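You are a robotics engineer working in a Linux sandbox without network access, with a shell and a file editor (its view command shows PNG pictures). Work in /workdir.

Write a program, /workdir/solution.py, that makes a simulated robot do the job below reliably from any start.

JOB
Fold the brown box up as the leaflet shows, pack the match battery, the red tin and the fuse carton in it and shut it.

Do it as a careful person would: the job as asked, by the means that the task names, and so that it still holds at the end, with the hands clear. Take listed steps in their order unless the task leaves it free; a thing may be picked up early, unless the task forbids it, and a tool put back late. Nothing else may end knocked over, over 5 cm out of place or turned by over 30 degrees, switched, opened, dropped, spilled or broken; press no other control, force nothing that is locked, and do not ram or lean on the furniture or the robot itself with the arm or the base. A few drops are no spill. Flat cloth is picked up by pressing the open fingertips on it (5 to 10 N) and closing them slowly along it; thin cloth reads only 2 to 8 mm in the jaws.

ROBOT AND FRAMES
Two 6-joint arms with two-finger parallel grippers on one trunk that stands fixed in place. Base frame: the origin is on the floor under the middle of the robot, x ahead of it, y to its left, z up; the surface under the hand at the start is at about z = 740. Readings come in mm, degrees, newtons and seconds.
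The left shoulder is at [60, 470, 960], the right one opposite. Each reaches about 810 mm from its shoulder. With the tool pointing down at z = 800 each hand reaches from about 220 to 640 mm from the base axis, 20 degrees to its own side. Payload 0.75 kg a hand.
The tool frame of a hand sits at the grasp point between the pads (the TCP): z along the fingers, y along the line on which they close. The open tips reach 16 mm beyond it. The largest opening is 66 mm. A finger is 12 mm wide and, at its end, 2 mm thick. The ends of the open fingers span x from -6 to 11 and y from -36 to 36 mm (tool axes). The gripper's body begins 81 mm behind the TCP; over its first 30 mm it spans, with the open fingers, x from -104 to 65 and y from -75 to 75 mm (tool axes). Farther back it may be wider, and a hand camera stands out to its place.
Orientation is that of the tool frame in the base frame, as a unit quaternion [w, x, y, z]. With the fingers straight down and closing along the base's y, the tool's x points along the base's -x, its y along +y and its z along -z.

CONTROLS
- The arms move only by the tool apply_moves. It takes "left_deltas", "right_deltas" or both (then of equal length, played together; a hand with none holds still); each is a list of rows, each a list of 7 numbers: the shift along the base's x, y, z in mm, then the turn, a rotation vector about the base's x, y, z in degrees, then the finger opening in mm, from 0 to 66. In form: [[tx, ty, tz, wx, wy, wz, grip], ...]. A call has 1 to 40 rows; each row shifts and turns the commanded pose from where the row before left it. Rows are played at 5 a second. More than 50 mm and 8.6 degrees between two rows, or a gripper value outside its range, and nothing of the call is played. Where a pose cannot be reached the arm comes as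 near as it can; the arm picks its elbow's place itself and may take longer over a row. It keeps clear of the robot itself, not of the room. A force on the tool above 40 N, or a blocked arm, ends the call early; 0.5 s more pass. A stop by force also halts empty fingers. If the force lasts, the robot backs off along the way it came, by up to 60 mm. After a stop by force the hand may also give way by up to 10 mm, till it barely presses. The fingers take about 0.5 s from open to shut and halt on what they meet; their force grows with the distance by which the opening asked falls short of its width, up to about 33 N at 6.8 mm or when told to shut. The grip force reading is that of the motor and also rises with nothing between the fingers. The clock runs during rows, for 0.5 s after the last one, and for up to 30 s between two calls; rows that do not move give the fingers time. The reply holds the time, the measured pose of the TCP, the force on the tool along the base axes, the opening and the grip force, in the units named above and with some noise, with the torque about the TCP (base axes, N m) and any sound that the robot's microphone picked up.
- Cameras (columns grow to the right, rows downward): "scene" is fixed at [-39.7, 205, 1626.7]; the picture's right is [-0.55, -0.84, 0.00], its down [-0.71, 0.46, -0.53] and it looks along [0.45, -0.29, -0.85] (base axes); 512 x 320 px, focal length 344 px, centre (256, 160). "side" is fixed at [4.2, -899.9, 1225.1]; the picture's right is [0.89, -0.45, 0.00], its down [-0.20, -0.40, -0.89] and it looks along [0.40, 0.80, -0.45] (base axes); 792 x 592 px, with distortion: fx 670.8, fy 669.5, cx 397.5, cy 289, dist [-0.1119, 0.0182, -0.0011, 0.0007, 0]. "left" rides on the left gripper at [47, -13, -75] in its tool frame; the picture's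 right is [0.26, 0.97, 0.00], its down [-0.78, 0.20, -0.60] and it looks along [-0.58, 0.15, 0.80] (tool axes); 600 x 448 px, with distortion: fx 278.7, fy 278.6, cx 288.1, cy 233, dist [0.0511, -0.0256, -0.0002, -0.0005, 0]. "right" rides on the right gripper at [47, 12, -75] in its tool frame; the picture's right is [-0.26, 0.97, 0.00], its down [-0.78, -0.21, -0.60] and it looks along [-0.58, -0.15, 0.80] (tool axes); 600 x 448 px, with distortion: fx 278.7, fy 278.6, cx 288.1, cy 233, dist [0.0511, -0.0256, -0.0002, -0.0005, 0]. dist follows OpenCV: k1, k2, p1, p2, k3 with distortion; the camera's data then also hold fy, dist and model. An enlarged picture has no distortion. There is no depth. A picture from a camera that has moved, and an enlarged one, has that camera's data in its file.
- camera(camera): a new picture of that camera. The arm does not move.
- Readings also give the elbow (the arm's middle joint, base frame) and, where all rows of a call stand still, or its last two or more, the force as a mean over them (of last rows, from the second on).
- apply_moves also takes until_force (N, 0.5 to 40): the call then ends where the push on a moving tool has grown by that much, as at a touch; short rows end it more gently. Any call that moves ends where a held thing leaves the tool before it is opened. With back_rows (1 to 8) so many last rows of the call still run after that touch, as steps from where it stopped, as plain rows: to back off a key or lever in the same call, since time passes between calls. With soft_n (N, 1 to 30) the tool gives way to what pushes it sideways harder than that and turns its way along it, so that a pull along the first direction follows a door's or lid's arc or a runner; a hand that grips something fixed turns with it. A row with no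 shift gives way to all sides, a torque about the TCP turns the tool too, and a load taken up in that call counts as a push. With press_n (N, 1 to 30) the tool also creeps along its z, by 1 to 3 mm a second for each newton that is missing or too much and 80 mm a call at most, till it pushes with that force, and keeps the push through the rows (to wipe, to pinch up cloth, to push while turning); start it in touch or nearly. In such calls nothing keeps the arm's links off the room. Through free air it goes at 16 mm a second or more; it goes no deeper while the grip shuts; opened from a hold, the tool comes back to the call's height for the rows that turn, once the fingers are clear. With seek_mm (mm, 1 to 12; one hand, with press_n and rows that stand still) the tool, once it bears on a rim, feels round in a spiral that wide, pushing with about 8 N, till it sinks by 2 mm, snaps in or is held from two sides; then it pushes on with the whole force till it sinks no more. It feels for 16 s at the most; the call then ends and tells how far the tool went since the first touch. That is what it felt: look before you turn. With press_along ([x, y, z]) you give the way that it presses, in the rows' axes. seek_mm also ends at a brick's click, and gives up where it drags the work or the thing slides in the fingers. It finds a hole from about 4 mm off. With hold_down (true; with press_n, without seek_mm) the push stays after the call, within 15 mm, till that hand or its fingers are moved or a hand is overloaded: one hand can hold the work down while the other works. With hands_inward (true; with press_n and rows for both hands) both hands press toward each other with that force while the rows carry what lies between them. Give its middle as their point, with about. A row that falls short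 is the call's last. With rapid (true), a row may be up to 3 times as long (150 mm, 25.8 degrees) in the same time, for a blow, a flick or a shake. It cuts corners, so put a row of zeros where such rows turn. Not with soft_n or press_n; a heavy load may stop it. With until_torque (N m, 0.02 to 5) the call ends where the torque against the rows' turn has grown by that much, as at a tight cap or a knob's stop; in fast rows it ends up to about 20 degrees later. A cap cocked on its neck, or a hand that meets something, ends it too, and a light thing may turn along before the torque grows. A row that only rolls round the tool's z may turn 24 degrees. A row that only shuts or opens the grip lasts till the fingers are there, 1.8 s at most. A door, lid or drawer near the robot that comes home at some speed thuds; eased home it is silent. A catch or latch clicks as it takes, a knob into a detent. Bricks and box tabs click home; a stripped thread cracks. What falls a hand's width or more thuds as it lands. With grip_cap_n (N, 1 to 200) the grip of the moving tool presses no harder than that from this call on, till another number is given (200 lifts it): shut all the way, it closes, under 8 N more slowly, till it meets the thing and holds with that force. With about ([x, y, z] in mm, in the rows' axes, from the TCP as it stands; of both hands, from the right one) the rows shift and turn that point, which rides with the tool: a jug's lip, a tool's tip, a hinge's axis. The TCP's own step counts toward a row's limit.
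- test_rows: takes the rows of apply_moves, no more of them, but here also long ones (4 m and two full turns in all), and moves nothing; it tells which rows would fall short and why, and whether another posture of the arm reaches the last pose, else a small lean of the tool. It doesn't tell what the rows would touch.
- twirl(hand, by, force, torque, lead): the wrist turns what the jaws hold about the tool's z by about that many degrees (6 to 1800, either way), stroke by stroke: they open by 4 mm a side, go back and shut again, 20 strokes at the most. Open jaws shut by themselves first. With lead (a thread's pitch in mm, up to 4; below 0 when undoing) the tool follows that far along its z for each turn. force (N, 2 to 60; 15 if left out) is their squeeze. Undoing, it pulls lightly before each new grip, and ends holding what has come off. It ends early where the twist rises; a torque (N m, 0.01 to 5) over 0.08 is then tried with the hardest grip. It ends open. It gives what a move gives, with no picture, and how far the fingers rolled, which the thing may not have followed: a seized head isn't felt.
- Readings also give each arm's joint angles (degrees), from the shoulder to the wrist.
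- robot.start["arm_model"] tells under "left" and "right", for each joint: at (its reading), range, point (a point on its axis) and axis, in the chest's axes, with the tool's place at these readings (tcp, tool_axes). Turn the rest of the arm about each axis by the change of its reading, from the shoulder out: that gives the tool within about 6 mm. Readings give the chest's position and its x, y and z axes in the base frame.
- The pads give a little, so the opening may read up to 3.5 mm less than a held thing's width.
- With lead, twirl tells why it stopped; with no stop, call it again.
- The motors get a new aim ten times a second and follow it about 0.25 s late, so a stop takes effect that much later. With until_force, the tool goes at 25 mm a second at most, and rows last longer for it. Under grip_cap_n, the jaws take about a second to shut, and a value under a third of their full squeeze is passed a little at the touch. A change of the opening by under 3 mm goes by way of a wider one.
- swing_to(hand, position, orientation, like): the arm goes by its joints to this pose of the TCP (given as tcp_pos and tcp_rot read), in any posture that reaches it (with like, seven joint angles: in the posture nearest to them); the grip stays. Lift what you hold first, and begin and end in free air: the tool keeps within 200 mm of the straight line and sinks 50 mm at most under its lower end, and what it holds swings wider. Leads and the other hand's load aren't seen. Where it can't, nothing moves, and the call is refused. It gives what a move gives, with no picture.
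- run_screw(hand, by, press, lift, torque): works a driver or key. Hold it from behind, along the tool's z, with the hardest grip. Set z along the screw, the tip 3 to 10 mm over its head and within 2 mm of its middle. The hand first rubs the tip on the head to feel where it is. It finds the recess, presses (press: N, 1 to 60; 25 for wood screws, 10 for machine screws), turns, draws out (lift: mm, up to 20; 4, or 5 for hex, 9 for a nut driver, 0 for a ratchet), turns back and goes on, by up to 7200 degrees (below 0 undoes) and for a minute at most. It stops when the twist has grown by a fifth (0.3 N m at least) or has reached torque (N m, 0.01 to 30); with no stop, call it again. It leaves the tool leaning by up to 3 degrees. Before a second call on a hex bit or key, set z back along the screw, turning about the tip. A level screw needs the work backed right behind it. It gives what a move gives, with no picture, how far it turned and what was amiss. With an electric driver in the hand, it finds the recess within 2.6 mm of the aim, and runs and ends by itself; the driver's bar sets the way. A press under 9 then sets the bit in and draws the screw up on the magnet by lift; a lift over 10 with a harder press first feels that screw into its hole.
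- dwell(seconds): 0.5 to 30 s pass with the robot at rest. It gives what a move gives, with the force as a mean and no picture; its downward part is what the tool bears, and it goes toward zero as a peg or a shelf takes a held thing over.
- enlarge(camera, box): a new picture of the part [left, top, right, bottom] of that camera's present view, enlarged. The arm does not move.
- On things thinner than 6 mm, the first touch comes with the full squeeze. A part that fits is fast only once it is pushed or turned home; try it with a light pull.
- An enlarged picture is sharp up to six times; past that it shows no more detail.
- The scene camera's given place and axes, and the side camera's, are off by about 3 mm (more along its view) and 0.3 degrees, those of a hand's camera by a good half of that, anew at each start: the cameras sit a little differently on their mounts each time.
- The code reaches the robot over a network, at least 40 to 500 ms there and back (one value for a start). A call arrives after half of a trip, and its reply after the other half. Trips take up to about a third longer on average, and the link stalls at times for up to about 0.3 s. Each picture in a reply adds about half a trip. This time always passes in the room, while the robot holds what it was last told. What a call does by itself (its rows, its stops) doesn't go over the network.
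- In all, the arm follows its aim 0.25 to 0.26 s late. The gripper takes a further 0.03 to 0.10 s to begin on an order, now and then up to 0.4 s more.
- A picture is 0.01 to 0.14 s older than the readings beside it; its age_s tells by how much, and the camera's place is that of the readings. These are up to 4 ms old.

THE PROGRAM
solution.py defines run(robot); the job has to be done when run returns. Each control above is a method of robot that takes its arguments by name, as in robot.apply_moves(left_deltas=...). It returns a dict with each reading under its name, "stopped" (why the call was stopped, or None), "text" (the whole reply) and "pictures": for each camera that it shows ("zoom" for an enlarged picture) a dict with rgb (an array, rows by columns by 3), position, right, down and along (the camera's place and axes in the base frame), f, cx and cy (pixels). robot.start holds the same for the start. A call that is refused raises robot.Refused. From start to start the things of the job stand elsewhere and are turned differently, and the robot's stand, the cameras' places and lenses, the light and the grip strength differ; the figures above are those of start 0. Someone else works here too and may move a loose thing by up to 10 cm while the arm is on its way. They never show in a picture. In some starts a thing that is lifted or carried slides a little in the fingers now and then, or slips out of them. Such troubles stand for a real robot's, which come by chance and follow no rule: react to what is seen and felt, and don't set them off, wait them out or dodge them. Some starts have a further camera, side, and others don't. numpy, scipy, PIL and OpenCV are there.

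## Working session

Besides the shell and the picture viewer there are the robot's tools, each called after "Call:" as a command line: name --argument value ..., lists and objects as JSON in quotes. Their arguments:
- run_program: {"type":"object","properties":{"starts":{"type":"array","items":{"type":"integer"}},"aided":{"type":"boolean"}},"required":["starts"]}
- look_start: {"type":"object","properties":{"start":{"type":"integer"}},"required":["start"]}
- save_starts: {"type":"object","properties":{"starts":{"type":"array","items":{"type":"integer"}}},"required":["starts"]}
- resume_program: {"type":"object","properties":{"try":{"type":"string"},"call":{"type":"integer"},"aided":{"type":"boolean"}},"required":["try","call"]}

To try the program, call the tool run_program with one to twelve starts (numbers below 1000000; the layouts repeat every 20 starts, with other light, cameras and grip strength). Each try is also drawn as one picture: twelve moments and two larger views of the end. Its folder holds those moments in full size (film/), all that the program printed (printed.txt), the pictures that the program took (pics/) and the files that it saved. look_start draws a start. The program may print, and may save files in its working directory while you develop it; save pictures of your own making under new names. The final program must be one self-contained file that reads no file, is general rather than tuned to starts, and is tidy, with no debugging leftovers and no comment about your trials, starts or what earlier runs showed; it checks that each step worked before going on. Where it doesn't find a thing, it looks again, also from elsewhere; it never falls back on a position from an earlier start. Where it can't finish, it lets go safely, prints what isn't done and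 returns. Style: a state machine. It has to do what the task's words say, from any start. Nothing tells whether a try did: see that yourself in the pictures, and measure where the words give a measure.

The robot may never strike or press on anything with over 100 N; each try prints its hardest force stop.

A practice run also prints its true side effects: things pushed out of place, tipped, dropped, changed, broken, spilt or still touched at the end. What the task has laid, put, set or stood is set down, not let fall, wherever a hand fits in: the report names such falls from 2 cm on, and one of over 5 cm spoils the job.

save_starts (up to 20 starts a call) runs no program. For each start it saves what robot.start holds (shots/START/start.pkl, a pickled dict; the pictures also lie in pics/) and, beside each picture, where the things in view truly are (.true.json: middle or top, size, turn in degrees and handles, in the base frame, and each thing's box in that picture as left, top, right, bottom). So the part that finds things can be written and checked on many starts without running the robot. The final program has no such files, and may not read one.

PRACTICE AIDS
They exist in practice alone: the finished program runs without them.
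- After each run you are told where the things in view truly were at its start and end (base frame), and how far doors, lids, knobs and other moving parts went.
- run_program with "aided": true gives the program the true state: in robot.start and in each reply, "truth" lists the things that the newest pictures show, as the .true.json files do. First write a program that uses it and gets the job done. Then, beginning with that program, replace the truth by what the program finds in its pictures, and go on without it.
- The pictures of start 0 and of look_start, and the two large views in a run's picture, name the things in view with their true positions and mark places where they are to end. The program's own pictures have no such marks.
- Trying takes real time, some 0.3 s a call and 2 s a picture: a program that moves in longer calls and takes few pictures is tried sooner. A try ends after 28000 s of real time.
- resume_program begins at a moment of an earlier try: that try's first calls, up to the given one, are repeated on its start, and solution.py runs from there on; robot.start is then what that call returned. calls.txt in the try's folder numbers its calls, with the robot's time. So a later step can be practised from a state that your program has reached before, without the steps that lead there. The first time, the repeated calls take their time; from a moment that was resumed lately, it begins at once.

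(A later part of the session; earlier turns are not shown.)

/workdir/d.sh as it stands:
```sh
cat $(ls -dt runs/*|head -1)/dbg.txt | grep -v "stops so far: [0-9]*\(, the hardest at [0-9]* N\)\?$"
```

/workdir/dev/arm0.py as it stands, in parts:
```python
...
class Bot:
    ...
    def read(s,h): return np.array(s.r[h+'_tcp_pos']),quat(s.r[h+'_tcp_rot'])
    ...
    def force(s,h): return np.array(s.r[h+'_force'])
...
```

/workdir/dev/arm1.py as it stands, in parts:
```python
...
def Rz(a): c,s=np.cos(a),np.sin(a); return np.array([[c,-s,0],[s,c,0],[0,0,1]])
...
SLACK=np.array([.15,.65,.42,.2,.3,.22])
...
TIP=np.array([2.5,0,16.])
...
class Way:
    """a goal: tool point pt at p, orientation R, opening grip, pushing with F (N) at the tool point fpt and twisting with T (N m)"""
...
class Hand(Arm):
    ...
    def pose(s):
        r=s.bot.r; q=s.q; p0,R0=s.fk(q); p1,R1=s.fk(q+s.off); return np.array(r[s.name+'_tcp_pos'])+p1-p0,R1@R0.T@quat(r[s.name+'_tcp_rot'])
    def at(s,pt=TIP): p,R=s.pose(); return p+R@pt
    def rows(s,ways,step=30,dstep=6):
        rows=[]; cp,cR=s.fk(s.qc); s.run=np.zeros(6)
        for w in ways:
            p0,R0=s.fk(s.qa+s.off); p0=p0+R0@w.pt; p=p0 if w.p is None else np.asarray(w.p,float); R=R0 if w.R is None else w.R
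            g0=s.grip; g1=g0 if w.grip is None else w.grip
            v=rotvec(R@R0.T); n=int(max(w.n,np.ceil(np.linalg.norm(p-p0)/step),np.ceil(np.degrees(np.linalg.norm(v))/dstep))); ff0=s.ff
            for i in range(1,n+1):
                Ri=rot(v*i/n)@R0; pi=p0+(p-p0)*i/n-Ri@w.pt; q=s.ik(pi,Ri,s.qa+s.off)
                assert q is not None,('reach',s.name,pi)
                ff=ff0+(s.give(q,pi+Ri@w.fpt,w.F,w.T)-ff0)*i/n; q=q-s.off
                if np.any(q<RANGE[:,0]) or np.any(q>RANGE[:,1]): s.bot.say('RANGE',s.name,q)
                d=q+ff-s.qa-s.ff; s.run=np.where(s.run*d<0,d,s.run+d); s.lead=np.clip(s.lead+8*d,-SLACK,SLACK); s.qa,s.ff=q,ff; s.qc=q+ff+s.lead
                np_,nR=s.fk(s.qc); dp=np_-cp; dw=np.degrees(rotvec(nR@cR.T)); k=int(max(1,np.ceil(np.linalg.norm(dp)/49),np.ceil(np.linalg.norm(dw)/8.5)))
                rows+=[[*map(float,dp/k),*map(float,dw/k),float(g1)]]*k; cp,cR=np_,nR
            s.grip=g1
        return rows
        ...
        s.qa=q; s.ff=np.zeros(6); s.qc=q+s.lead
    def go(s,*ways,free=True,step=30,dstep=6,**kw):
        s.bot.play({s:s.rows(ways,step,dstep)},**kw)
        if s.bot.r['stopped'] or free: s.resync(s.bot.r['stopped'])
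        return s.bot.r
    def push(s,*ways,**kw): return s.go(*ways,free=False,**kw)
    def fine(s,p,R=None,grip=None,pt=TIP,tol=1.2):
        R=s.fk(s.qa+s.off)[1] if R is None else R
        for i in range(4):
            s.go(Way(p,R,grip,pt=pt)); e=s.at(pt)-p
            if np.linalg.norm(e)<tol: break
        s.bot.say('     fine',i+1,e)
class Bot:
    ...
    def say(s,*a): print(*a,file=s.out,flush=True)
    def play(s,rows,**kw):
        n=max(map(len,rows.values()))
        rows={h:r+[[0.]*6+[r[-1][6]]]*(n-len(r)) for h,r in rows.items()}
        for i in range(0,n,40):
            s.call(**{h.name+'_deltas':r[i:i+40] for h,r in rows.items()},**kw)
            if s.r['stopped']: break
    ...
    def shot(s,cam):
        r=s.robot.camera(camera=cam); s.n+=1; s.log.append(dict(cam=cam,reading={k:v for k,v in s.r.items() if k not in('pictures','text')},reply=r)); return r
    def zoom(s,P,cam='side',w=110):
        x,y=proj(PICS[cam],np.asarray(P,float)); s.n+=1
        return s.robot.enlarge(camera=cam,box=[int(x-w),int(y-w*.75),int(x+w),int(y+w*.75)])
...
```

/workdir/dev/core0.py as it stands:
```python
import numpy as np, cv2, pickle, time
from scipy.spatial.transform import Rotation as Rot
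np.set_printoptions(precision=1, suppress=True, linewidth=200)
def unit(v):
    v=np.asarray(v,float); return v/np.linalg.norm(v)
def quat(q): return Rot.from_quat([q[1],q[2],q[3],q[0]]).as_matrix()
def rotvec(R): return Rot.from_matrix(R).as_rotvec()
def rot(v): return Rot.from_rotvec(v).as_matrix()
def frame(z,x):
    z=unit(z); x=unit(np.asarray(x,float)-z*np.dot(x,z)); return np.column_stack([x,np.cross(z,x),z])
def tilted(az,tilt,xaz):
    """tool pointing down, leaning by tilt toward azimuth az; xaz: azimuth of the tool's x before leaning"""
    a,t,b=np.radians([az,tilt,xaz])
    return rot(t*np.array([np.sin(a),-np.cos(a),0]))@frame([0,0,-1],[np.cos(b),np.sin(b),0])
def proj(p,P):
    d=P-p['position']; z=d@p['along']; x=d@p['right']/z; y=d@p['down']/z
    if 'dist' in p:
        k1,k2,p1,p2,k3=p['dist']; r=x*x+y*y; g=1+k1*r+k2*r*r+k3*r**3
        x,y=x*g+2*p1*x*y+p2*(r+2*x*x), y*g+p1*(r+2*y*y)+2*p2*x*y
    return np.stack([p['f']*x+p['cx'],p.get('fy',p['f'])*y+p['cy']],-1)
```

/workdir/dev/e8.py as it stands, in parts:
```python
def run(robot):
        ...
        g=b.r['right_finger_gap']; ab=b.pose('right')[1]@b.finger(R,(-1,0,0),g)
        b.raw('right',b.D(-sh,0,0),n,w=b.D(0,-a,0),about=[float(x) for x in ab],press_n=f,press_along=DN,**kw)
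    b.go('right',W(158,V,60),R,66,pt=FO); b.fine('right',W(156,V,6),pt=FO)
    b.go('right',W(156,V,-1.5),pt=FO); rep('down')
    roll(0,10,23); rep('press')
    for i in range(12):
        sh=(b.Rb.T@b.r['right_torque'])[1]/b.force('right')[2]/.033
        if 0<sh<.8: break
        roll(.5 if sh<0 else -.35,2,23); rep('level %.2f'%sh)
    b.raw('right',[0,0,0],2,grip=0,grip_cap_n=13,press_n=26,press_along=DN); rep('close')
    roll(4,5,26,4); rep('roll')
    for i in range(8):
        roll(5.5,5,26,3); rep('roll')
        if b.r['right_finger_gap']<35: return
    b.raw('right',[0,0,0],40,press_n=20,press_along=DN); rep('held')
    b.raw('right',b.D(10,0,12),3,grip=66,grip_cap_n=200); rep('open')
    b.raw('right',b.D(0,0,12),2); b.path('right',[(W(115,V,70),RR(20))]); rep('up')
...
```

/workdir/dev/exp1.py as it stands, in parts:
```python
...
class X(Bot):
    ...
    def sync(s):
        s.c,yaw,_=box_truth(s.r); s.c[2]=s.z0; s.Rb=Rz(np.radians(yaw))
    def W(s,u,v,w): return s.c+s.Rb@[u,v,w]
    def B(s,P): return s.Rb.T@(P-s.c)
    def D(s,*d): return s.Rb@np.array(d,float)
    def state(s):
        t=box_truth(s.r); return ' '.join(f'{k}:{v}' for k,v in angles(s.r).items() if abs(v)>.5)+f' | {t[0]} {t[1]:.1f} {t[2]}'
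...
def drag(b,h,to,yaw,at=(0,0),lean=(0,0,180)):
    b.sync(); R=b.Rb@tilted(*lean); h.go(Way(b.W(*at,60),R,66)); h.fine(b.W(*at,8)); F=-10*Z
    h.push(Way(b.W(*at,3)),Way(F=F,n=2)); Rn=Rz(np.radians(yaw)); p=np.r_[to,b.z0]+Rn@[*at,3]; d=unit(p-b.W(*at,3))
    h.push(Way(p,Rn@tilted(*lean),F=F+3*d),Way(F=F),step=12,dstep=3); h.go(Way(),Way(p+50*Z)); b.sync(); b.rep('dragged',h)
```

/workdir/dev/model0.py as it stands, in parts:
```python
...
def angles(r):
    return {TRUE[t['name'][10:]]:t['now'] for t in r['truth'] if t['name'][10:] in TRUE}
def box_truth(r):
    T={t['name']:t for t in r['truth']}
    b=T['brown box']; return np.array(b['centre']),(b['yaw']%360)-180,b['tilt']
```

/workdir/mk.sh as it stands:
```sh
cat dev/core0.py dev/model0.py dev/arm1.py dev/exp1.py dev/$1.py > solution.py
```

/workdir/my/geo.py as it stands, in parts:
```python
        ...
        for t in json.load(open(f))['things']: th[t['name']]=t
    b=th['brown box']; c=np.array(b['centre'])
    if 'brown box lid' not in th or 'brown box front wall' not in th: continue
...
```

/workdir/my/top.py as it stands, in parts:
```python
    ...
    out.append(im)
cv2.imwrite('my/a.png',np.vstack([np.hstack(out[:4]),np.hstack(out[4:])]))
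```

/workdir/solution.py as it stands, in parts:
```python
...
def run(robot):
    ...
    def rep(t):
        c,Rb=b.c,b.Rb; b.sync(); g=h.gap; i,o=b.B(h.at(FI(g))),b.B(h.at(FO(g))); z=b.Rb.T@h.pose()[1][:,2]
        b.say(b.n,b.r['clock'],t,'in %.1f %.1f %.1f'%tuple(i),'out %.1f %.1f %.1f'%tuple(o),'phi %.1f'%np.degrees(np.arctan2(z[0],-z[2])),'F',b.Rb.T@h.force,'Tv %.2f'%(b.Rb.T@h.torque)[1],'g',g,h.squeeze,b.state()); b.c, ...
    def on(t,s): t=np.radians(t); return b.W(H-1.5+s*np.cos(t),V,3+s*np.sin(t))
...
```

```bash
cd /workdir; sh d.sh | cut -c1-170
```

```text
     fine 2 [-0.8 -0.2 -0.7]
4 144.6 close in 99.8 -0.1 7.0 out 101.6 -0.1 7.0 phi 0.2 F [ 5.6  6.1 -0.9] Tv 0.07 g 1.8 32.6 side+:89.9 | [ 283. -163.  742.] -3.0 0
5 149.5 roll in 95.6 -0.4 4.6 out 96.9 -0.4 5.9 phi 46.1 F [-1.3  1.1  5.4] Tv 0.35 g 1.9 32.6 side+:135.2 fear+:-1.2 bear+:-1.1 | [ 282. -164.  741.] -3.0 0
5 180.1 held in 95.7 -0.6 4.6 out 97.0 -0.6 5.9 phi 46.5 F [0.6 0.8 6.6] Tv 0.18 g 1.9 33.0 side+:135.6 fear+:-2.4 bear+:-2.3 | [ 282. -164.  741.] -3.0 0
6 182.7 back in 99.3 -0.5 7.3 out 101.1 -0.5 7.3 phi 0.3 F [-3.9 -5.   3.2] Tv -0.14 g 1.8 32.8 side+:90.3 fear+:-1.3 bear+:-1.3 | [ 281. -166.  742.] -2.0 0
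8 185.2 rest in 80.1 -0.2 72.6 out 119.9 -0.8 72.2 phi -0.6 F [-0.5  0.6 -3.9] Tv -0.11 g 39.8 0.1 side+:80.7 fear+:-1.3 bear+:-1.3 | [ 281. -166.  741.] -2.0 0
     fine 4 [-0.9 -0.6 -0.7]
14 191.3 close in 100.0 0.6 7.4 out 101.6 0.6 7.4 phi 0.2 F [ 6.8  6.2 -0.4] Tv 0.10 g 1.6 32.4 side+:90.2 fear+:-1.2 bear+:-1.2 | [ 282. -166.  742.] -2.0 0
15 196.1 roll in 95.0 1.2 4.5 out 96.1 1.2 5.7 phi 46.3 F [1.3 0.8 5.9] Tv 0.30 g 1.6 33.6 side+:135.7 fear+:-1.4 bear+:-1.4 | [ 283. -167.  741.] -2.0 0
15 226.7 held in 94.6 0.6 4.5 out 95.8 0.6 5.7 phi 46.7 F [0.7 0.9 6.9] Tv 0.14 g 1.7 33.2 side+:136.1 fear+:-3.3 bear+:-3.2 | [ 283. -167.  741.] -2.0 0
16 229.4 back in 99.2 0.4 7.8 out 100.8 0.4 7.8 phi 0.7 F [-3.3 -4.6  4.5] Tv -0.16 g 1.6 33.3 side+:90.7 fear+:-1.1 bear+:-1.1 | [ 283. -168.  742.] -1.0 0
18 231.8 rest in 77.2 -1.5 72.2 out 117.1 -2.3 72.0 phi -0.4 F [-0.5 -0.3 -4.9] Tv -0.07 g 39.9 0.1 side+:81.1 fear+:-1.1 bear+:-1.1 | [ 283. -168.  742.] -1.0 0
     fine 4 [1.  1.4 1.1]
24 237.8 close in 99.7 3.3 9.2 out 101.6 3.3 9.2 phi 0.0 F [ 6.1  5.5 -0.1] Tv 0.12 g 1.9 33.3 side+:89.8 fear+:-1.1 bear+:-1.1 | [ 284. -168.  742.] -2.0 0
25 242.7 roll in 93.5 2.5 6.3 out 94.8 2.5 7.6 phi 45.9 F [1.1 1.  2.7] Tv 0.37 g 1.9 33.0 side+:135.4 fear+:-1.2 bear+:-1.2 | [ 287. -171.  742.] -1.0 0
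26 245.4 back in 99.3 3.9 10.5 out 101.2 3.9 10.5 phi 0.3 F [-4.5 -4.5  1.9] Tv -0.10 g 1.9 32.9 side+:89.8 fear+:-1.4 bear+:-1.4 front:0.9 fear-:1.1 | [ 284. -170.  742.
27 250.2 roll in 93.5 3.1 6.5 out 94.8 3.1 7.9 phi 45.9 F [1.2 1.1 2.8] Tv 0.28 g 1.9 32.5 side+:135.4 fear+:-1.4 bear+:-1.4 front:0.7 fear-:1.0 | [ 288. -172.  742.] -1.
28 252.8 back in 99.5 4.6 12.2 out 101.4 4.6 12.2 phi 0.0 F [-4.8 -4.1  1.7] Tv -0.10 g 1.9 33.0 side+:89.2 fear+:-1.4 bear+:-1.4 front:0.9 fear-:1.0 | [ 284. -171.  743.
29 257.7 roll in 93.2 5.2 8.2 out 94.5 5.2 9.5 phi 45.9 F [1.9 1.8 2.9] Tv 0.31 g 1.9 32.8 side+:135.1 fear+:-1.4 bear+:-1.4 front:0.7 fear-:1.0 | [ 288. -174.  742.] -1.
30 260.3 back in 99.0 5.4 11.9 out 100.9 5.4 11.9 phi 0.1 F [-5.  -4.2  1.9] Tv -0.10 g 1.9 32.4 side+:89.4 fear+:-1.4 bear+:-1.4 front:0.8 fear-:1.0 | [ 285. -172.  743.
31 265.1 roll in 93.3 5.5 7.5 out 94.6 5.5 8.9 phi 45.9 F [-0.5  1.5  2.5] Tv 0.31 g 1.9 33.2 side+:135.3 fear+:-1.4 bear+:-1.4 front:0.7 fear-:1.0 | [ 289. -173.  742.] 
32 267.8 back in 100.2 6.2 11.7 out 102.1 6.3 11.7 phi 0.0 F [-4.5 -4.8  1.5] Tv -0.11 g 1.9 32.7 side+:89.4 fear+:-1.4 bear+:-1.4 front:0.8 fear-:1.0 | [ 285. -173.  742
33 272.6 roll in 93.1 6.2 8.4 out 94.4 6.2 9.7 phi 45.7 F [1.  2.  2.6] Tv 0.28 g 1.9 33.0 side+:134.9 fear+:-1.4 bear+:-1.4 front:0.7 fear-:1.0 | [ 289. -174.  742.] -1.
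34 275.2 back in 99.6 7.3 12.7 out 101.5 7.3 12.7 phi 0.2 F [-4.1 -5.9  1.2] Tv -0.14 g 1.9 33.4 side+:89.5 fear+:-1.4 bear+:-1.4 front:0.8 fear-:1.0 | [ 286. -174.  743.
35 280.1 roll in 92.6 6.8 8.5 out 94.0 6.8 9.9 phi 45.8 F [1.2 0.7 2.4] Tv 0.28 g 1.9 33.1 side+:135.0 fear+:-1.4 bear+:-1.4 front:0.7 fear-:1.0 | [ 290. -175.  742.] -1.
36 282.9 back in 99.7 8.3 12.9 out 101.6 8.3 12.9 phi 0.0 F [-4.9 -4.8  1.7] Tv -0.13 g 1.9 33.4 side+:89.2 fear+:-1.4 bear+:-1.4 front:0.9 fear-:1.0 | [ 285. -173.  743.
38 285.4 rest in 84.4 13.4 85.4 out 124.3 13.3 85.2 phi -0.4 F [ 0.6  0.4 -4.3] Tv -0.17 g 39.9 0.0 side+:81.0 fear+:-1.4 bear+:-1.4 front:0.7 fear-:1.0 | [ 285. -172.  7
     fine 3 [-1.1 -0.3 -0.3]
43 290.3 close in 99.5 -0.4 18.8 out 101.4 -0.4 18.8 phi 0.2 F [ 7.   4.3 -2.3] Tv 0.12 g 1.9 33.4 side+:90.0 fear+:-1.3 bear+:-1.3 front:0.6 fear-:1.0 | [ 287. -171.  74
44 295.2 roll in 86.2 0.3 12.0 out 87.6 0.3 13.8 phi 52.0 F [1.7 1.4 3. ] Tv 0.51 g 2.3 32.4 side+:138.8 fear+:-4.0 bear+:-4.0 fear-:0.9 | [ 286. -174.  741.] -1.0 0
46 298.0 back in 99.4 1.4 19.3 out 100.9 1.4 19.3 phi 0.3 F [-4.7 -5.   2.4] Tv -0.11 g 1.5 32.3 side+:90.2 fear+:-1.0 bear+:-1.0 front:0.9 fear-:0.9 | [ 285. -174.  742.
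48 300.5 rest in 81.0 3.3 88.1 out 120.8 3.2 87.8 phi -0.4 F [-0.3  0.3 -4.6] Tv -0.13 g 39.8 0.0 side+:81.8 fear+:-1.0 bear+:-1.0 front:0.9 fear-:0.9 | [ 284. -174.  742
     fine 4 [ 0.5  0.2 -1.8]
54 306.3 close in 99.0 0.6 27.5 out 100.9 0.6 27.5 phi 0.2 F [ 5.9  5.7 -0.2] Tv 0.20 g 1.9 32.9 side+:90.0 fear+:-1.0 bear+:-1.0 front:0.7 fear-:0.9 | [ 284. -173.  742.
55 311.1 roll in 79.6 0.4 20.7 out 81.3 0.5 23.4 phi 58.6 F [-1.7 -4.9 17. ] Tv 3.06 g 3.2 33.5 side+:140.1 fear+:-10.0 bear+:-10.0 side-:0.7 fear-:0.9 | [ 285. -176.  74
57 314.5 back in 99.3 1.2 28.8 out 101.1 1.2 28.8 phi 0.4 F [-4.8 -4.8  0.6] Tv -0.10 g 1.8 33.4 side+:90.2 fear+:-1.0 bear+:-1.1 front:0.9 back:-0.6 side-:0.8 fear-:0.9 
59 317.0 rest in 81.4 2.6 97.1 out 121.3 2.3 97.0 phi -0.2 F [ 0.4  0.3 -4.3] Tv -0.08 g 39.9 0.1 side+:82.6 fear+:-1.0 bear+:-1.1 front:0.8 side-:0.8 fear-:0.9 | [ 283. 
     fine 4 [1.1 0.8 0.4]
65 322.8 close in 99.2 1.5 36.7 out 101.0 1.5 36.7 phi 0.5 F [7.5 5.7 0.4] Tv 0.14 g 1.8 33.2 side+:90.4 fear+:-1.0 bear+:-1.1 front:0.6 side-:0.8 fear-:0.8 | [ 286. -177
66 328.6 roll in 72.0 2.1 22.4 out 73.6 2.2 25.3 phi 60.0 F [-0.7 -6.   9.4] Tv 0.56 g 3.3 33.3 side+:141.2 fear+:-13.0 bear+:-12.9 side-:0.7 fear-:0.8 | [ 288. -180.  74
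68 332.0 back in 102.6 4.0 41.9 out 104.4 4.0 41.7 phi -4.5 F [-5.2 -5.3  1.4] Tv -0.09 g 1.8 32.8 side+:84.3 fear+:-0.9 bear+:-1.1 front:1.0 back:-0.9 side-:0.7 fear-:1.
70 334.5 rest in 87.9 4.4 117.9 out 127.3 4.4 114.5 phi -5.1 F [-0.4 -0.1 -5.3] Tv -0.08 g 39.5 0.1 side+:83.5 fear+:-0.9 bear+:-1.1 front:0.7 side-:0.7 fear-:1.0 | [ 283
```

```bash
cd /workdir; cat > my/lay.py <<'EOF'
import sys,json,glob
exec(open('dev/core0.py').read())
ims=[]
for k in range(20):
    S=pickle.load(open(f'shots/{k}/start.pkl','rb')); p=S['pictures']['scene']
    xs=np.arange(900,50,-2.5); ys=np.arange(600,-700,-2.5); X,Y=np.meshgrid(xs,ys,indexing='ij')
    uv=proj(p,np.stack([X,Y,0*X+740],-1)).astype('f4')
    im=cv2.remap(p['rgb'][...,::-1].copy(),uv[...,0],uv[...,1],cv2.INTER_LINEAR)
    for x in range(100,900,100): cv2.line(im,(0,int((900-x)/2.5)),(520,int((900-x)/2.5)),(255,255,255) if x==500 else (90,90,90),1)
    for y in range(-600,600,200): cv2.line(im,(int((600-y)/2.5),0),(int((600-y)/2.5),340),(255,255,255) if y==0 else (90,90,90),1)
    cv2.putText(im,str(k),(4,24),0,.9,(0,0,255),2); ims.append(cv2.resize(im,None,fx=.85,fy=.85,interpolation=cv2.INTER_AREA))
    T={}
    for f in glob.glob(f'shots/{k}/pics/*.true.json'):
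        d=json.load(open(f)); d=d if isinstance(d,list) else d.get('things',d)
        for t in d: T[t['name']]=t
    print(k,'side' in S['pictures'],*[f"{n[:7]}({T[n]['centre'][0]:.0f},{T[n]['centre'][1]:.0f},{T[n].get('yaw',0):.0f})" for n in('brown box','match battery','red tin','fuse carton') if n in T],[n for n in T if not n.startswith(('brown','match b','red tin','fuse c'))])
cv2.imwrite('my/a.png',np.vstack([np.hstack(ims[i:i+4]) for i in range(0,20,4)]))
EOF
python3 my/lay.py
```

```text
0 True brown b(327,-145,159) match b(519,178,97) red tin(451,98,135) fuse ca(327,149,-114) []
1 True brown b(462,-164,178) match b(319,148,-50) red tin(488,269,-146) fuse ca(520,76,-30) []
2 True brown b(322,-166,169) match b(558,130,-164) red tin(435,80,169) fuse ca(427,231,-15) []
3 True brown b(385,-55,163) match b(336,195,171) red tin(445,331,-166) fuse ca(617,95,-134) []
4 True brown b(363,-121,158) match b(261,126,-57) red tin(470,124,22) fuse ca(563,92,99) []
5 True brown b(286,-191,-164) match b(261,189,19) red tin(385,86,-81) fuse ca(470,131,71) []
6 True brown b(337,-123,159) match b(333,186,7) red tin(429,151,-1) fuse ca(506,171,-179) []
7 True brown b(311,-202,-174) match b(366,228,105) red tin(369,91,26) fuse ca(461,89,-163) []
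8 True brown b(348,-199,160) match b(484,245,120) red tin(374,103,156) fuse ca(557,69,-101) ['leaflet']
9 True brown b(422,-148,149) match b(602,150,8) red tin(600,40,56) fuse ca(468,115,-58) []
10 True brown b(350,-61,-161) match b(272,212,-79) red tin(384,270,26) fuse ca(525,226,-41) []
11 True brown b(363,-181,-177) match b(284,152,46) red tin(423,96,8) fuse ca(409,205,145) []
12 True brown b(329,-128,164) match b(487,190,143) red tin(362,131,22) fuse ca(583,68,-135) []
13 True brown b(311,-270,-180) match b(381,145,28) red tin(346,19,-180) fuse ca(515,-48,100) ['leaflet']
14 True brown b(288,-121,166) match b(254,297,-5) red tin(275,155,15) fuse ca(390,178,43) ['leaflet']
15 True brown b(316,-6,174) match b(346,224,-81) red tin(516,372,127) fuse ca(517,255,170) []
16 True brown b(486,-243,-180) match b(323,105,88) red tin(508,18,37) fuse ca(536,133,169) []
17 True brown b(431,-230,159) match b(319,161,-108) red tin(365,40,-36) fuse ca(468,88,-73) []
18 True brown b(356,-1,179) match b(269,285,-75) red tin(438,291,45) fuse ca(584,311,-160) []
19 True brown b(361,-204,159) match b(320,86,-1) red tin(470,134,169) fuse ca(525,46,128) []
```

View /workdir/my/a.png

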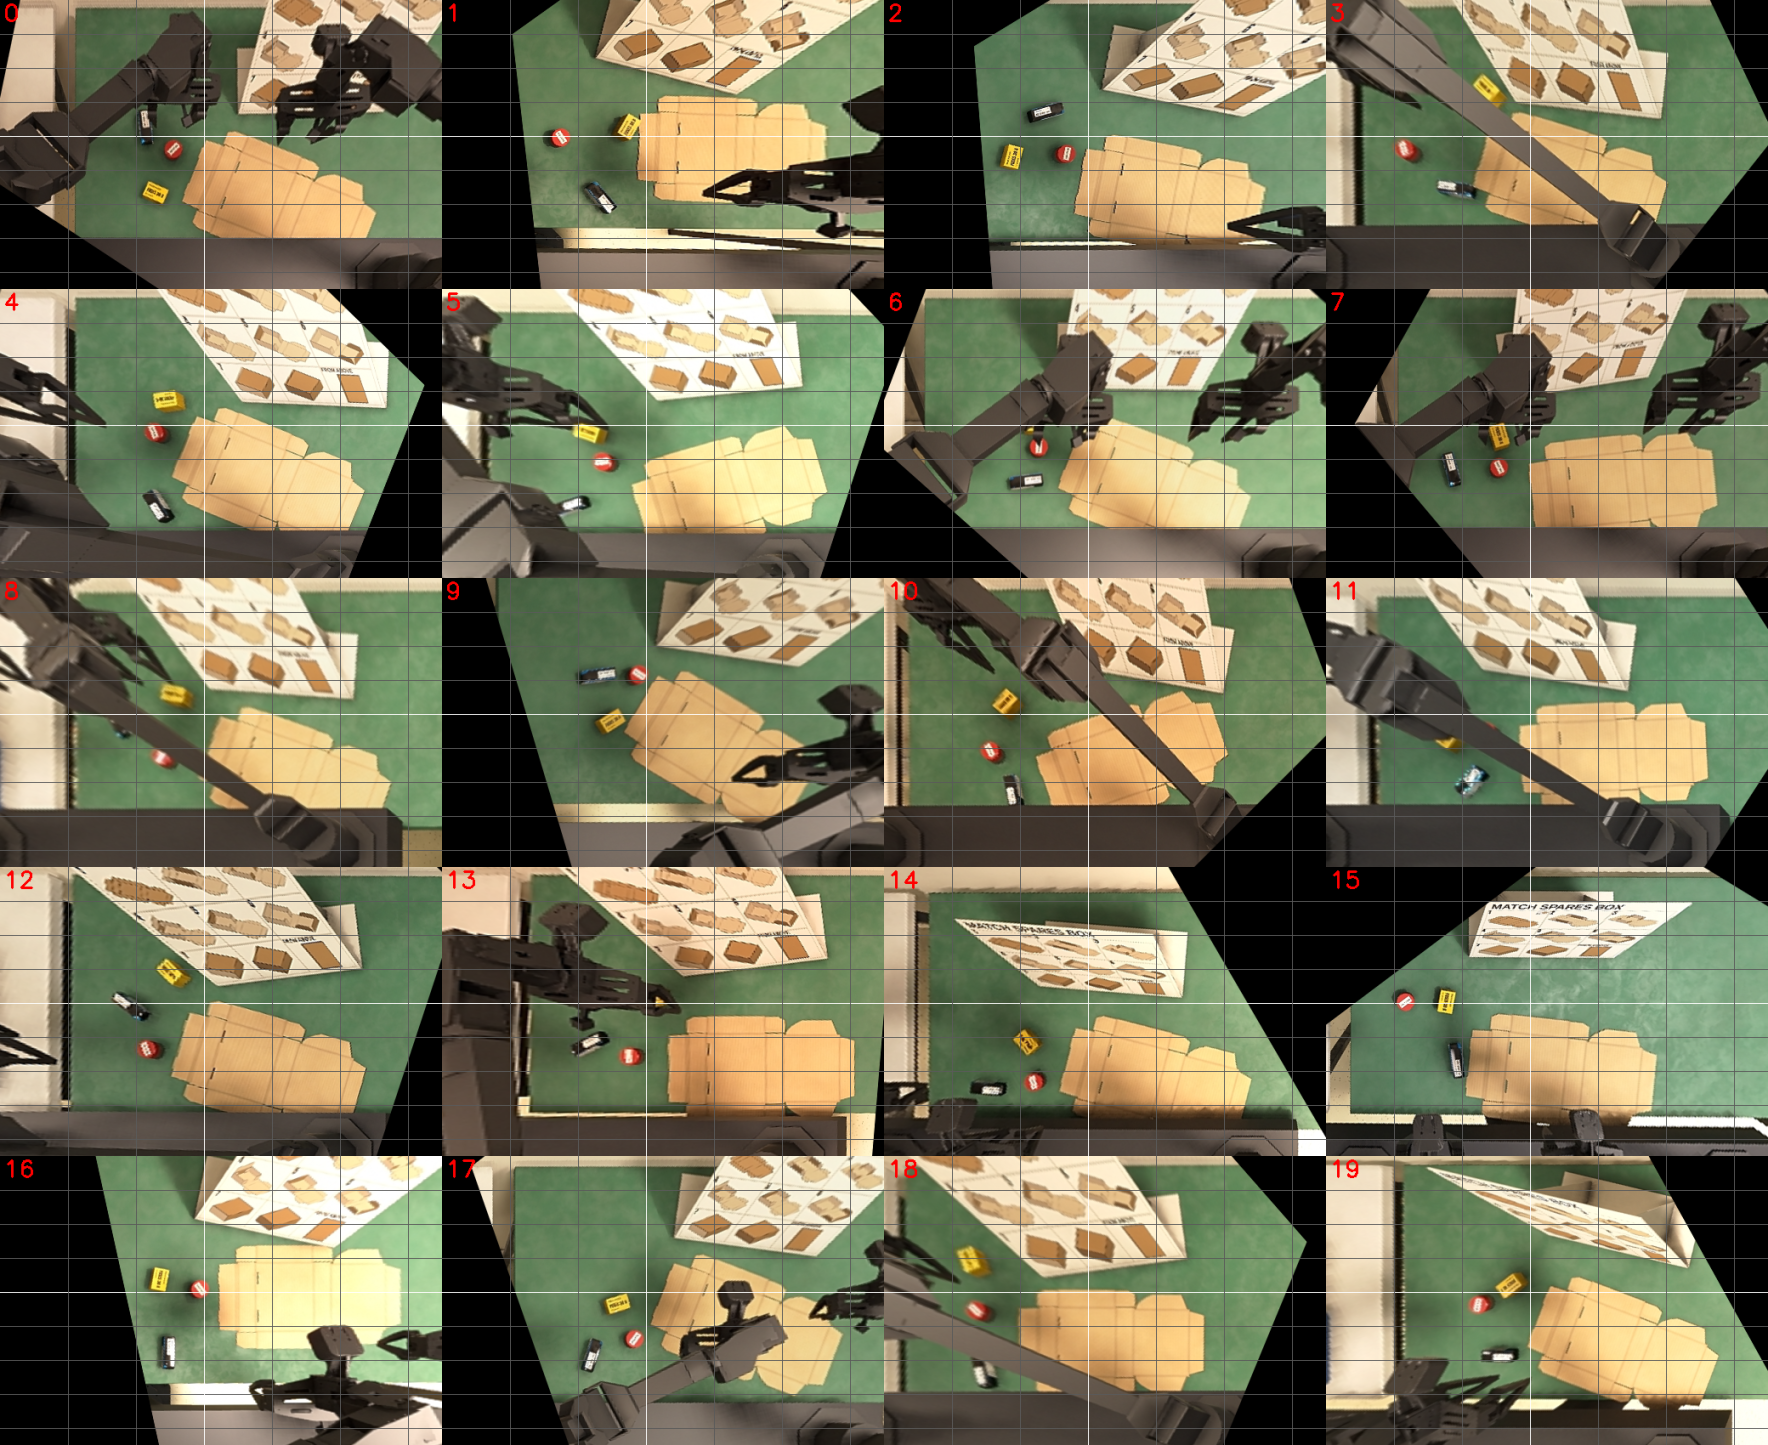

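```bash
cd /workdir; python3 - <<'EOF'
s=open('dev/arm1.py').read()
s=s.replace("def rows(s,ways,step=30,dstep=6):","def rows(s,ways,step=30,dstep=6,slack=True):")
s=s.replace("s.lead=np.clip(s.lead+8*d,-SLACK,SLACK);","s.lead=np.clip(s.lead+8*d,-SLACK,SLACK) if slack else s.lead*(n-i)/(n-i+1);")
s=s.replace("def go(s,*ways,free=True,step=30,dstep=6,**kw):\n        s.bot.play({s:s.rows(ways,step,dstep)},**kw)","def go(s,*ways,free=True,step=30,dstep=6,slack=True,**kw):\n        s.bot.play({s:s.rows(ways,step,dstep,slack)},**kw)")
s=s.replace("def push(s,*ways,**kw): return s.go(*ways,free=False,**kw)","def push(s,*ways,slack=False,**kw): return s.go(*ways,free=False,slack=slack,**kw)")
open('dev/arm1.py','w').write(s)
EOF
cat > dev/prim.py <<'EOF'
def on_arc(t): t=np.radians(t); return np.cos(t),np.sin(t)
class Fold:
    """one-handed folding of a flap whose parent lies flat on the table; H: point of the crease on the card's top"""
    def __init__(s,b,h,H,n,L,xdir,name):
        s.b,s.h,s.H,s.n,s.L,s.name=b,h,np.array(H),unit(n),L,name; s.e=np.cross(Z,s.n); s.R0=frame(-Z,s.e*np.sign(s.e@xdir)); s.sg=np.sign(s.R0[:,1]@s.n)
    def R(s,phi): return rot(-s.e*np.radians(phi))@s.R0
    def inner(s,g): return np.array([2.5,-s.sg*(g/2+2),16])
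    def outer(s,g): return np.array([2.5,s.sg*g/2,16])
    def phi(s): z=s.h.pose()[1][:,2]; return np.degrees(np.arctan2(z@s.n,-z[2]))
    def share(s): return -(s.h.torque@s.e)/max(s.h.force[2],5)/(s.h.gap/2000)*-1
    def rep(s,t):
        b,h=s.b,s.h; g=h.gap; c,yaw,_=box_truth(b.r); Rb=Rz(np.radians(yaw)); Hn=np.r_[c[:2],b.z0]+Rb@s.Hb; M=np.array([s.n,s.e,Z])
        b.say(b.n,b.r['clock'],t,'in',M@(h.at(s.inner(g))-Hn),'out',M@(h.at(s.outer(g))-Hn),'phi %.1f'%s.phi(),'F',M@h.force,'T %.2f'%(h.torque@s.e),'g',g,h.squeeze,s.name,angles(b.r).get(s.name),c[:2],round(yaw,1))
    def lean(s,phi,P,drag=0,M=0,g=None,grip=None,n=1,mid=False,**kw):
        h=s.h; p=h.at(s.inner(h.gap)); pt=s.inner(h.gap if g is None else g)
        h.push(Way(p,s.R(phi),grip if g is None else g,F=-P*Z-drag*s.n,T=-M*s.e,pt=pt,fpt=TIP*[1,1,1]+[0,pt[1]*.4,0] if mid else None,n=n),dstep=kw.pop('dstep',2.),**kw)
    def raise_flap(s,start=0.):
        h=s.h; g=min(66,s.L+17); level=-np.degrees(3/g); phi=level-.5; p=s.H+(s.L*np.cos(np.radians(start))+6)*s.n-3*Z
        h.go(Way(p+75*Z,s.R(phi),g,pt=s.outer(g))); h.fine(p+7*Z,s.R(phi),pt=s.outer(g))
        h.push(Way(p,pt=s.outer(g)),Way(F=-20*Z,n=2)); s.lean(phi,24,mid=True); s.rep('press')
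        for i in range(8):
            if s.share()>.3: break
            phi+=.35; s.lean(phi,24,mid=True); s.rep('level %.2f'%s.share())
        rest=start
        for cycle in range(5):
            first=rest<8; P=26 if first else 20 if rest<30 else 10
            s.lean(phi,P,grip=0,grip_cap_n=17 if first else 13 if rest<30 else 20); s.rep('close')
            if h.gap<12: return True
            reached=0; g0=h.gap
            for t in([10,22,34,44] if first else [16,32,47]):
                s.lean(t,max(P,18),drag=5 if first else 0,M=.4); s.rep('roll')
                if h.gap<g0-20 or h.squeeze<4: break
                reached=t-phi
            rest=max(rest,.6*(rest+1.05*reached-12.5)); s.b.say('rest est',rest)
            g=min(66,s.L+14) if h.gap<g0-20 else min(66,h.gap+7)
            s.lean(s.phi()*.5,14,dstep=4); s.lean(s.phi(),14,g=g,grip_cap_n=200,n=2)
            phi=level+(0 if rest<8 else 1.5); s.lean(phi,14,dstep=4); s.rep('reseat')
        return False
    def crease(s,hold=6):
        h=s.h; p=h.at(); h.push(Way(p,grip=12),grip_cap_n=200); p=p+6*Z; h.push(Way(p,s.R(0)),Way(grip=0,n=2),slack=True); s.rep('deep')
        foot=h.at()-6*Z
        def on(t): c,sn=on_arc(t); return foot+6*(c*s.n+sn*Z)
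        h.push(*[Way(on(90+t),s.R(t),F=-3*Z,T=-.3*s.e) for t in(12,24,36,47)],dstep=4,slack=True); s.b.r=s.b.robot.dwell(seconds=hold); s.rep('over')
        h.push(*[Way(on(90+t),s.R(t)) for t in(30,15,0)],slack=True); s.rep('back')
    def release(s):
        h=s.h; p=h.at(); h.push(Way(grip=36,n=2),slack=True); h.go(Way(p+70*Z)); s.rep('rest')
def flap(b,h,name,xdir=(0,-1,0),along=0):
    b.sync(); sg=1 if name[-1]=='+' else -1
    Hb,n,L={'side':((sg*101.5,along,3),(sg,0,0),50.5),'wing':((sg*97,-225+along,3),(sg,0,0),42.3),'flap':((along,-301,3),(0,-1,0),43)}[name[:4]]
    f=Fold(b,h,b.W(*Hb),b.D(*n),L,np.array(xdir,float),name); f.Hb=np.array(Hb,float); return f
def carry(b,h,to,yaw):
    b.sync(); p,R=h.pose(); Rn=Rz(np.radians(yaw))@b.Rb.T; h.push(Way(np.r_[to,b.z0]+Rn@(p-b.c),Rn@R,pt=(0,0,0)),step=15,dstep=3,slack=True); b.sync()
def ear(b,h,su,sv,xdir=None,top=140,hold=5):
    b.sync(); C=b.W(su*101.5,sv*83,3); out,fwd=b.D(su,0,0),b.D(0,sv,0); name=('f' if sv>0 else 'b')+'ear'+'+-'[su<0]
    def on(e,r): c,sn=on_arc(e); return C+r*(c*fwd-sn*out)
    A=on(top+4,31)
    def tool(P,x):
        d=unit(P-A); t=np.radians(5); z=-Z*np.cos(t)+d*np.sin(t); return frame(z,np.cross(Z,d)*x)
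    P0=C+20*fwd+17*out; x=np.sign(np.cross(Z,unit(on(70,30)-A))@xdir); R=tool(P0,x); sg=np.sign(R[:,1]@(P0-A))
    def anchor(g): return np.array([2.5,-sg*g/2,16])
    def rep(t):
        c=b.c,b.Rb; b.sync(); b.say(b.n,b.r['clock'],t,b.B(h.at(anchor(h.gap))),b.B(h.at(anchor(-h.gap))),'F',b.Rb.T@h.force,'g',h.gap,h.squeeze,b.state()); b.c,b.Rb=c
    g=min(66,np.linalg.norm(P0-A)); h.go(Way(A+75*Z,R,g,pt=anchor(g))); h.fine(A+58*Z,R,pt=anchor(g)); h.go(Way(A+7*Z,R,pt=anchor(g))); rep('above')
    h.push(Way(A,R,pt=anchor(g)),Way(F=-16*Z,pt=anchor(g),n=2)); rep('press')
    def sweep(es):
        nonlocal g
        p=h.at(anchor(h.gap)); ways=[]
        for e,r in es:
            P=on(e,r); d=np.linalg.norm(P-A); g=d if abs(d-g)>3.2 else g
            ways.append(Way(p,tool(P,x),g,F=-16*Z,pt=anchor(g)))
        h.push(*ways,dstep=4); rep('sweep')
    sweep([(-20,24),(0,24),(15,25),(30,26),(45,28)]); sweep([(e,31) for e in range(55,top-15,10)])
    p=h.at(anchor(h.gap)); h.push(Way(p,tool(on(top-5,31),x),0,F=-16*Z,pt=anchor(3),n=3)); b.r=b.robot.dwell(seconds=hold); rep('held'); g=3
    sweep([(e,31) for e in range(top-20,50,-15)]); p=h.at(); h.go(Way(p+3*Z),Way(p+70*Z)); rep('rest')
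EOF
cat > mk.sh <<'EOF'
cat dev/core0.py dev/model0.py dev/arm1.py dev/exp1.py dev/prim.py dev/$1.py > solution.py
EOF
cat > dev/e14.py <<'EOF'
def run(robot):
    b=X(robot,15); h=b.R
    b.L.go(Way([300,400,1000],tilted(0,0,180))); drag(b,h,(330,-130),-6,(20,0))
    f=flap(b,h,'side+')
    if not f.raise_flap(): return
    f.crease(); carry(b,h,(385,-150),0); f.release()
    f=flap(b,h,'side-')
    if not f.raise_flap(): return
    f.crease(); carry(b,h,(340,-130),0); f.release()
    b.shot('right'); b.zoom(b.W(0,0,30),w=130)
EOF
sh mk.sh e14
```

```text
(no output)
```

Call:
run_program --starts '[15]' --aided true

```text
start 15: the program ran to its end; ended at 116 s after 75 calls; force stops 0; side effects: none; picture: runs/029_start15/film.png
truly, at the start (base frame, mm): brown box middle [316.0, -6.0, 741.0], turned 174.0 degrees; match battery middle [346.0, 224.0, 749.0], turned -81.0 degrees; brown box inside top [316.0, -8.0, 743.0], turned 174.0 degrees; red tin middle [516.0, 372.0, 751.0], turned 127.0 degrees; fuse carton middle [517.0, 255.0, 750.0], turned 170.0 degrees; brown box right side middle [189.0, 7.0, 741.0], turned to 0.0 degrees (shut 90.0, open 0.0); brown box front wall middle [327.0, 106.0, 741.0], turned to -0.0 degrees (shut 90.0, open 0.0); brown box back wall middle [304.0, -118.0, 741.0], turned to -0.0 degrees (shut 90.0, open 0.0); brown box wall top middle [330.0, 134.0, 741.0], turned to -0.0 degrees (shut 90.0, open 0.0); brown box right front ear middle [201.0, 119.0, 741.0], turned to -0.0 degrees (shut 90.0, open 0.0); brown box right back ear middle [178.0, -104.0, 741.0], turned to 0.0 degrees (shut 90.0, open 0.0); brown box left side middle [442.0, -19.0, 741.0], turned to 0.0 degrees (shut 90.0, open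 0.0); brown box inner wall middle [333.0, 163.0, 741.0], turned to -0.0 degrees (shut 90.0, open 0.0); brown box left front ear middle [453.0, 93.0, 741.0], turned to -0.0 degrees (shut 90.0, open 0.0); brown box left back ear middle [431.0, -130.0, 741.0], turned to 0.0 degrees (shut 90.0, open 0.0); brown box lid middle [294.0, -224.0, 741.0], turned to 0.0 degrees (shut 90.0, open 0.0)
truly, at the end (base frame, mm): brown box middle [422.0, -96.0, 742.0], turned 161.0 degrees; match battery middle [346.0, 224.0, 749.0], turned -81.0 degrees; brown box inside top [422.0, -97.0, 743.0], turned 161.0 degrees; red tin middle [516.0, 372.0, 751.0], turned 127.0 degrees; fuse carton middle [517.0, 255.0, 750.0], turned 170.0 degrees; brown box right side middle [302.0, -54.0, 741.0], turned to -0.0 degrees (shut 90.0, open 0.0); brown box right front ear middle [339.0, 52.0, 742.0], turned to 0.4 degrees (shut 90.0, open 0.0); brown box right back ear middle [266.0, -160.0, 742.0], turned to 0.5 degrees (shut 90.0, open 0.0); brown box front wall middle [459.0, 10.0, 742.0], turned to 0.0 degrees (shut 90.0, open 0.0); brown box wall top middle [468.0, 38.0, 742.0], turned to 0.0 degrees (shut 90.0, open 0.0); brown box inner wall middle [478.0, 64.0, 742.0], turned to 0.0 degrees (shut 90.0, open 0.0); brown box back wall middle [385.0, -202.0, 742.0], turned to -0.0 degrees (shut 90.0, open 0.0); brown box right lid wing middle [239.0, -268.0, 742.0], turned to 0.1 degrees (shut 90.0, open 0.0); brown box left side middle [542.0, -137.0, 744.0], turned to 6.5 degrees (shut 90.0, open 0.0); brown box left front ear middle [579.0, -31.0, 745.0], turned to 0.4 degrees (shut 90.0, open 0.0); brown box lid middle [350.0, -303.0, 741.0], turned to 0.0 degrees (shut 90.0,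 open 0.0)
truly, parts that move: brown box right side turns from 90 (shut) to 0 (open) degrees: 0 at the start, 0 to 0.1 on the way, -0 at the end; brown box front wall turns from 90 (shut) to 0 (open) degrees: -0 at the start, -0 to 0.4 on the way, 0 at the end; brown box back wall turns from 90 (shut) to 0 (open) degrees: -0 at the start, -0 to 0.4 on the way, -0 at the end; brown box wall top turns from 90 (shut) to 0 (open) degrees: -0 at the start, -0 to -0 on the way, 0 at the end; brown box right front ear turns from 90 (shut) to 0 (open) degrees: -0 at the start, -0 to 0.4 on the way, 0.4 at the end; brown box right back ear turns from 90 (shut) to 0 (open) degrees: 0 at the start, 0 to 0.5 on the way, 0.5 at the end; brown box left side turns from 90 (shut) to 0 (open) degrees: 0 at the start, 0 to 17.2 on the way, 6.5 at the end; brown box inner wall turns from 90 (shut) to 0 (open) degrees: -0 at the start, -0 to -0 on the way, 0 at the end
```

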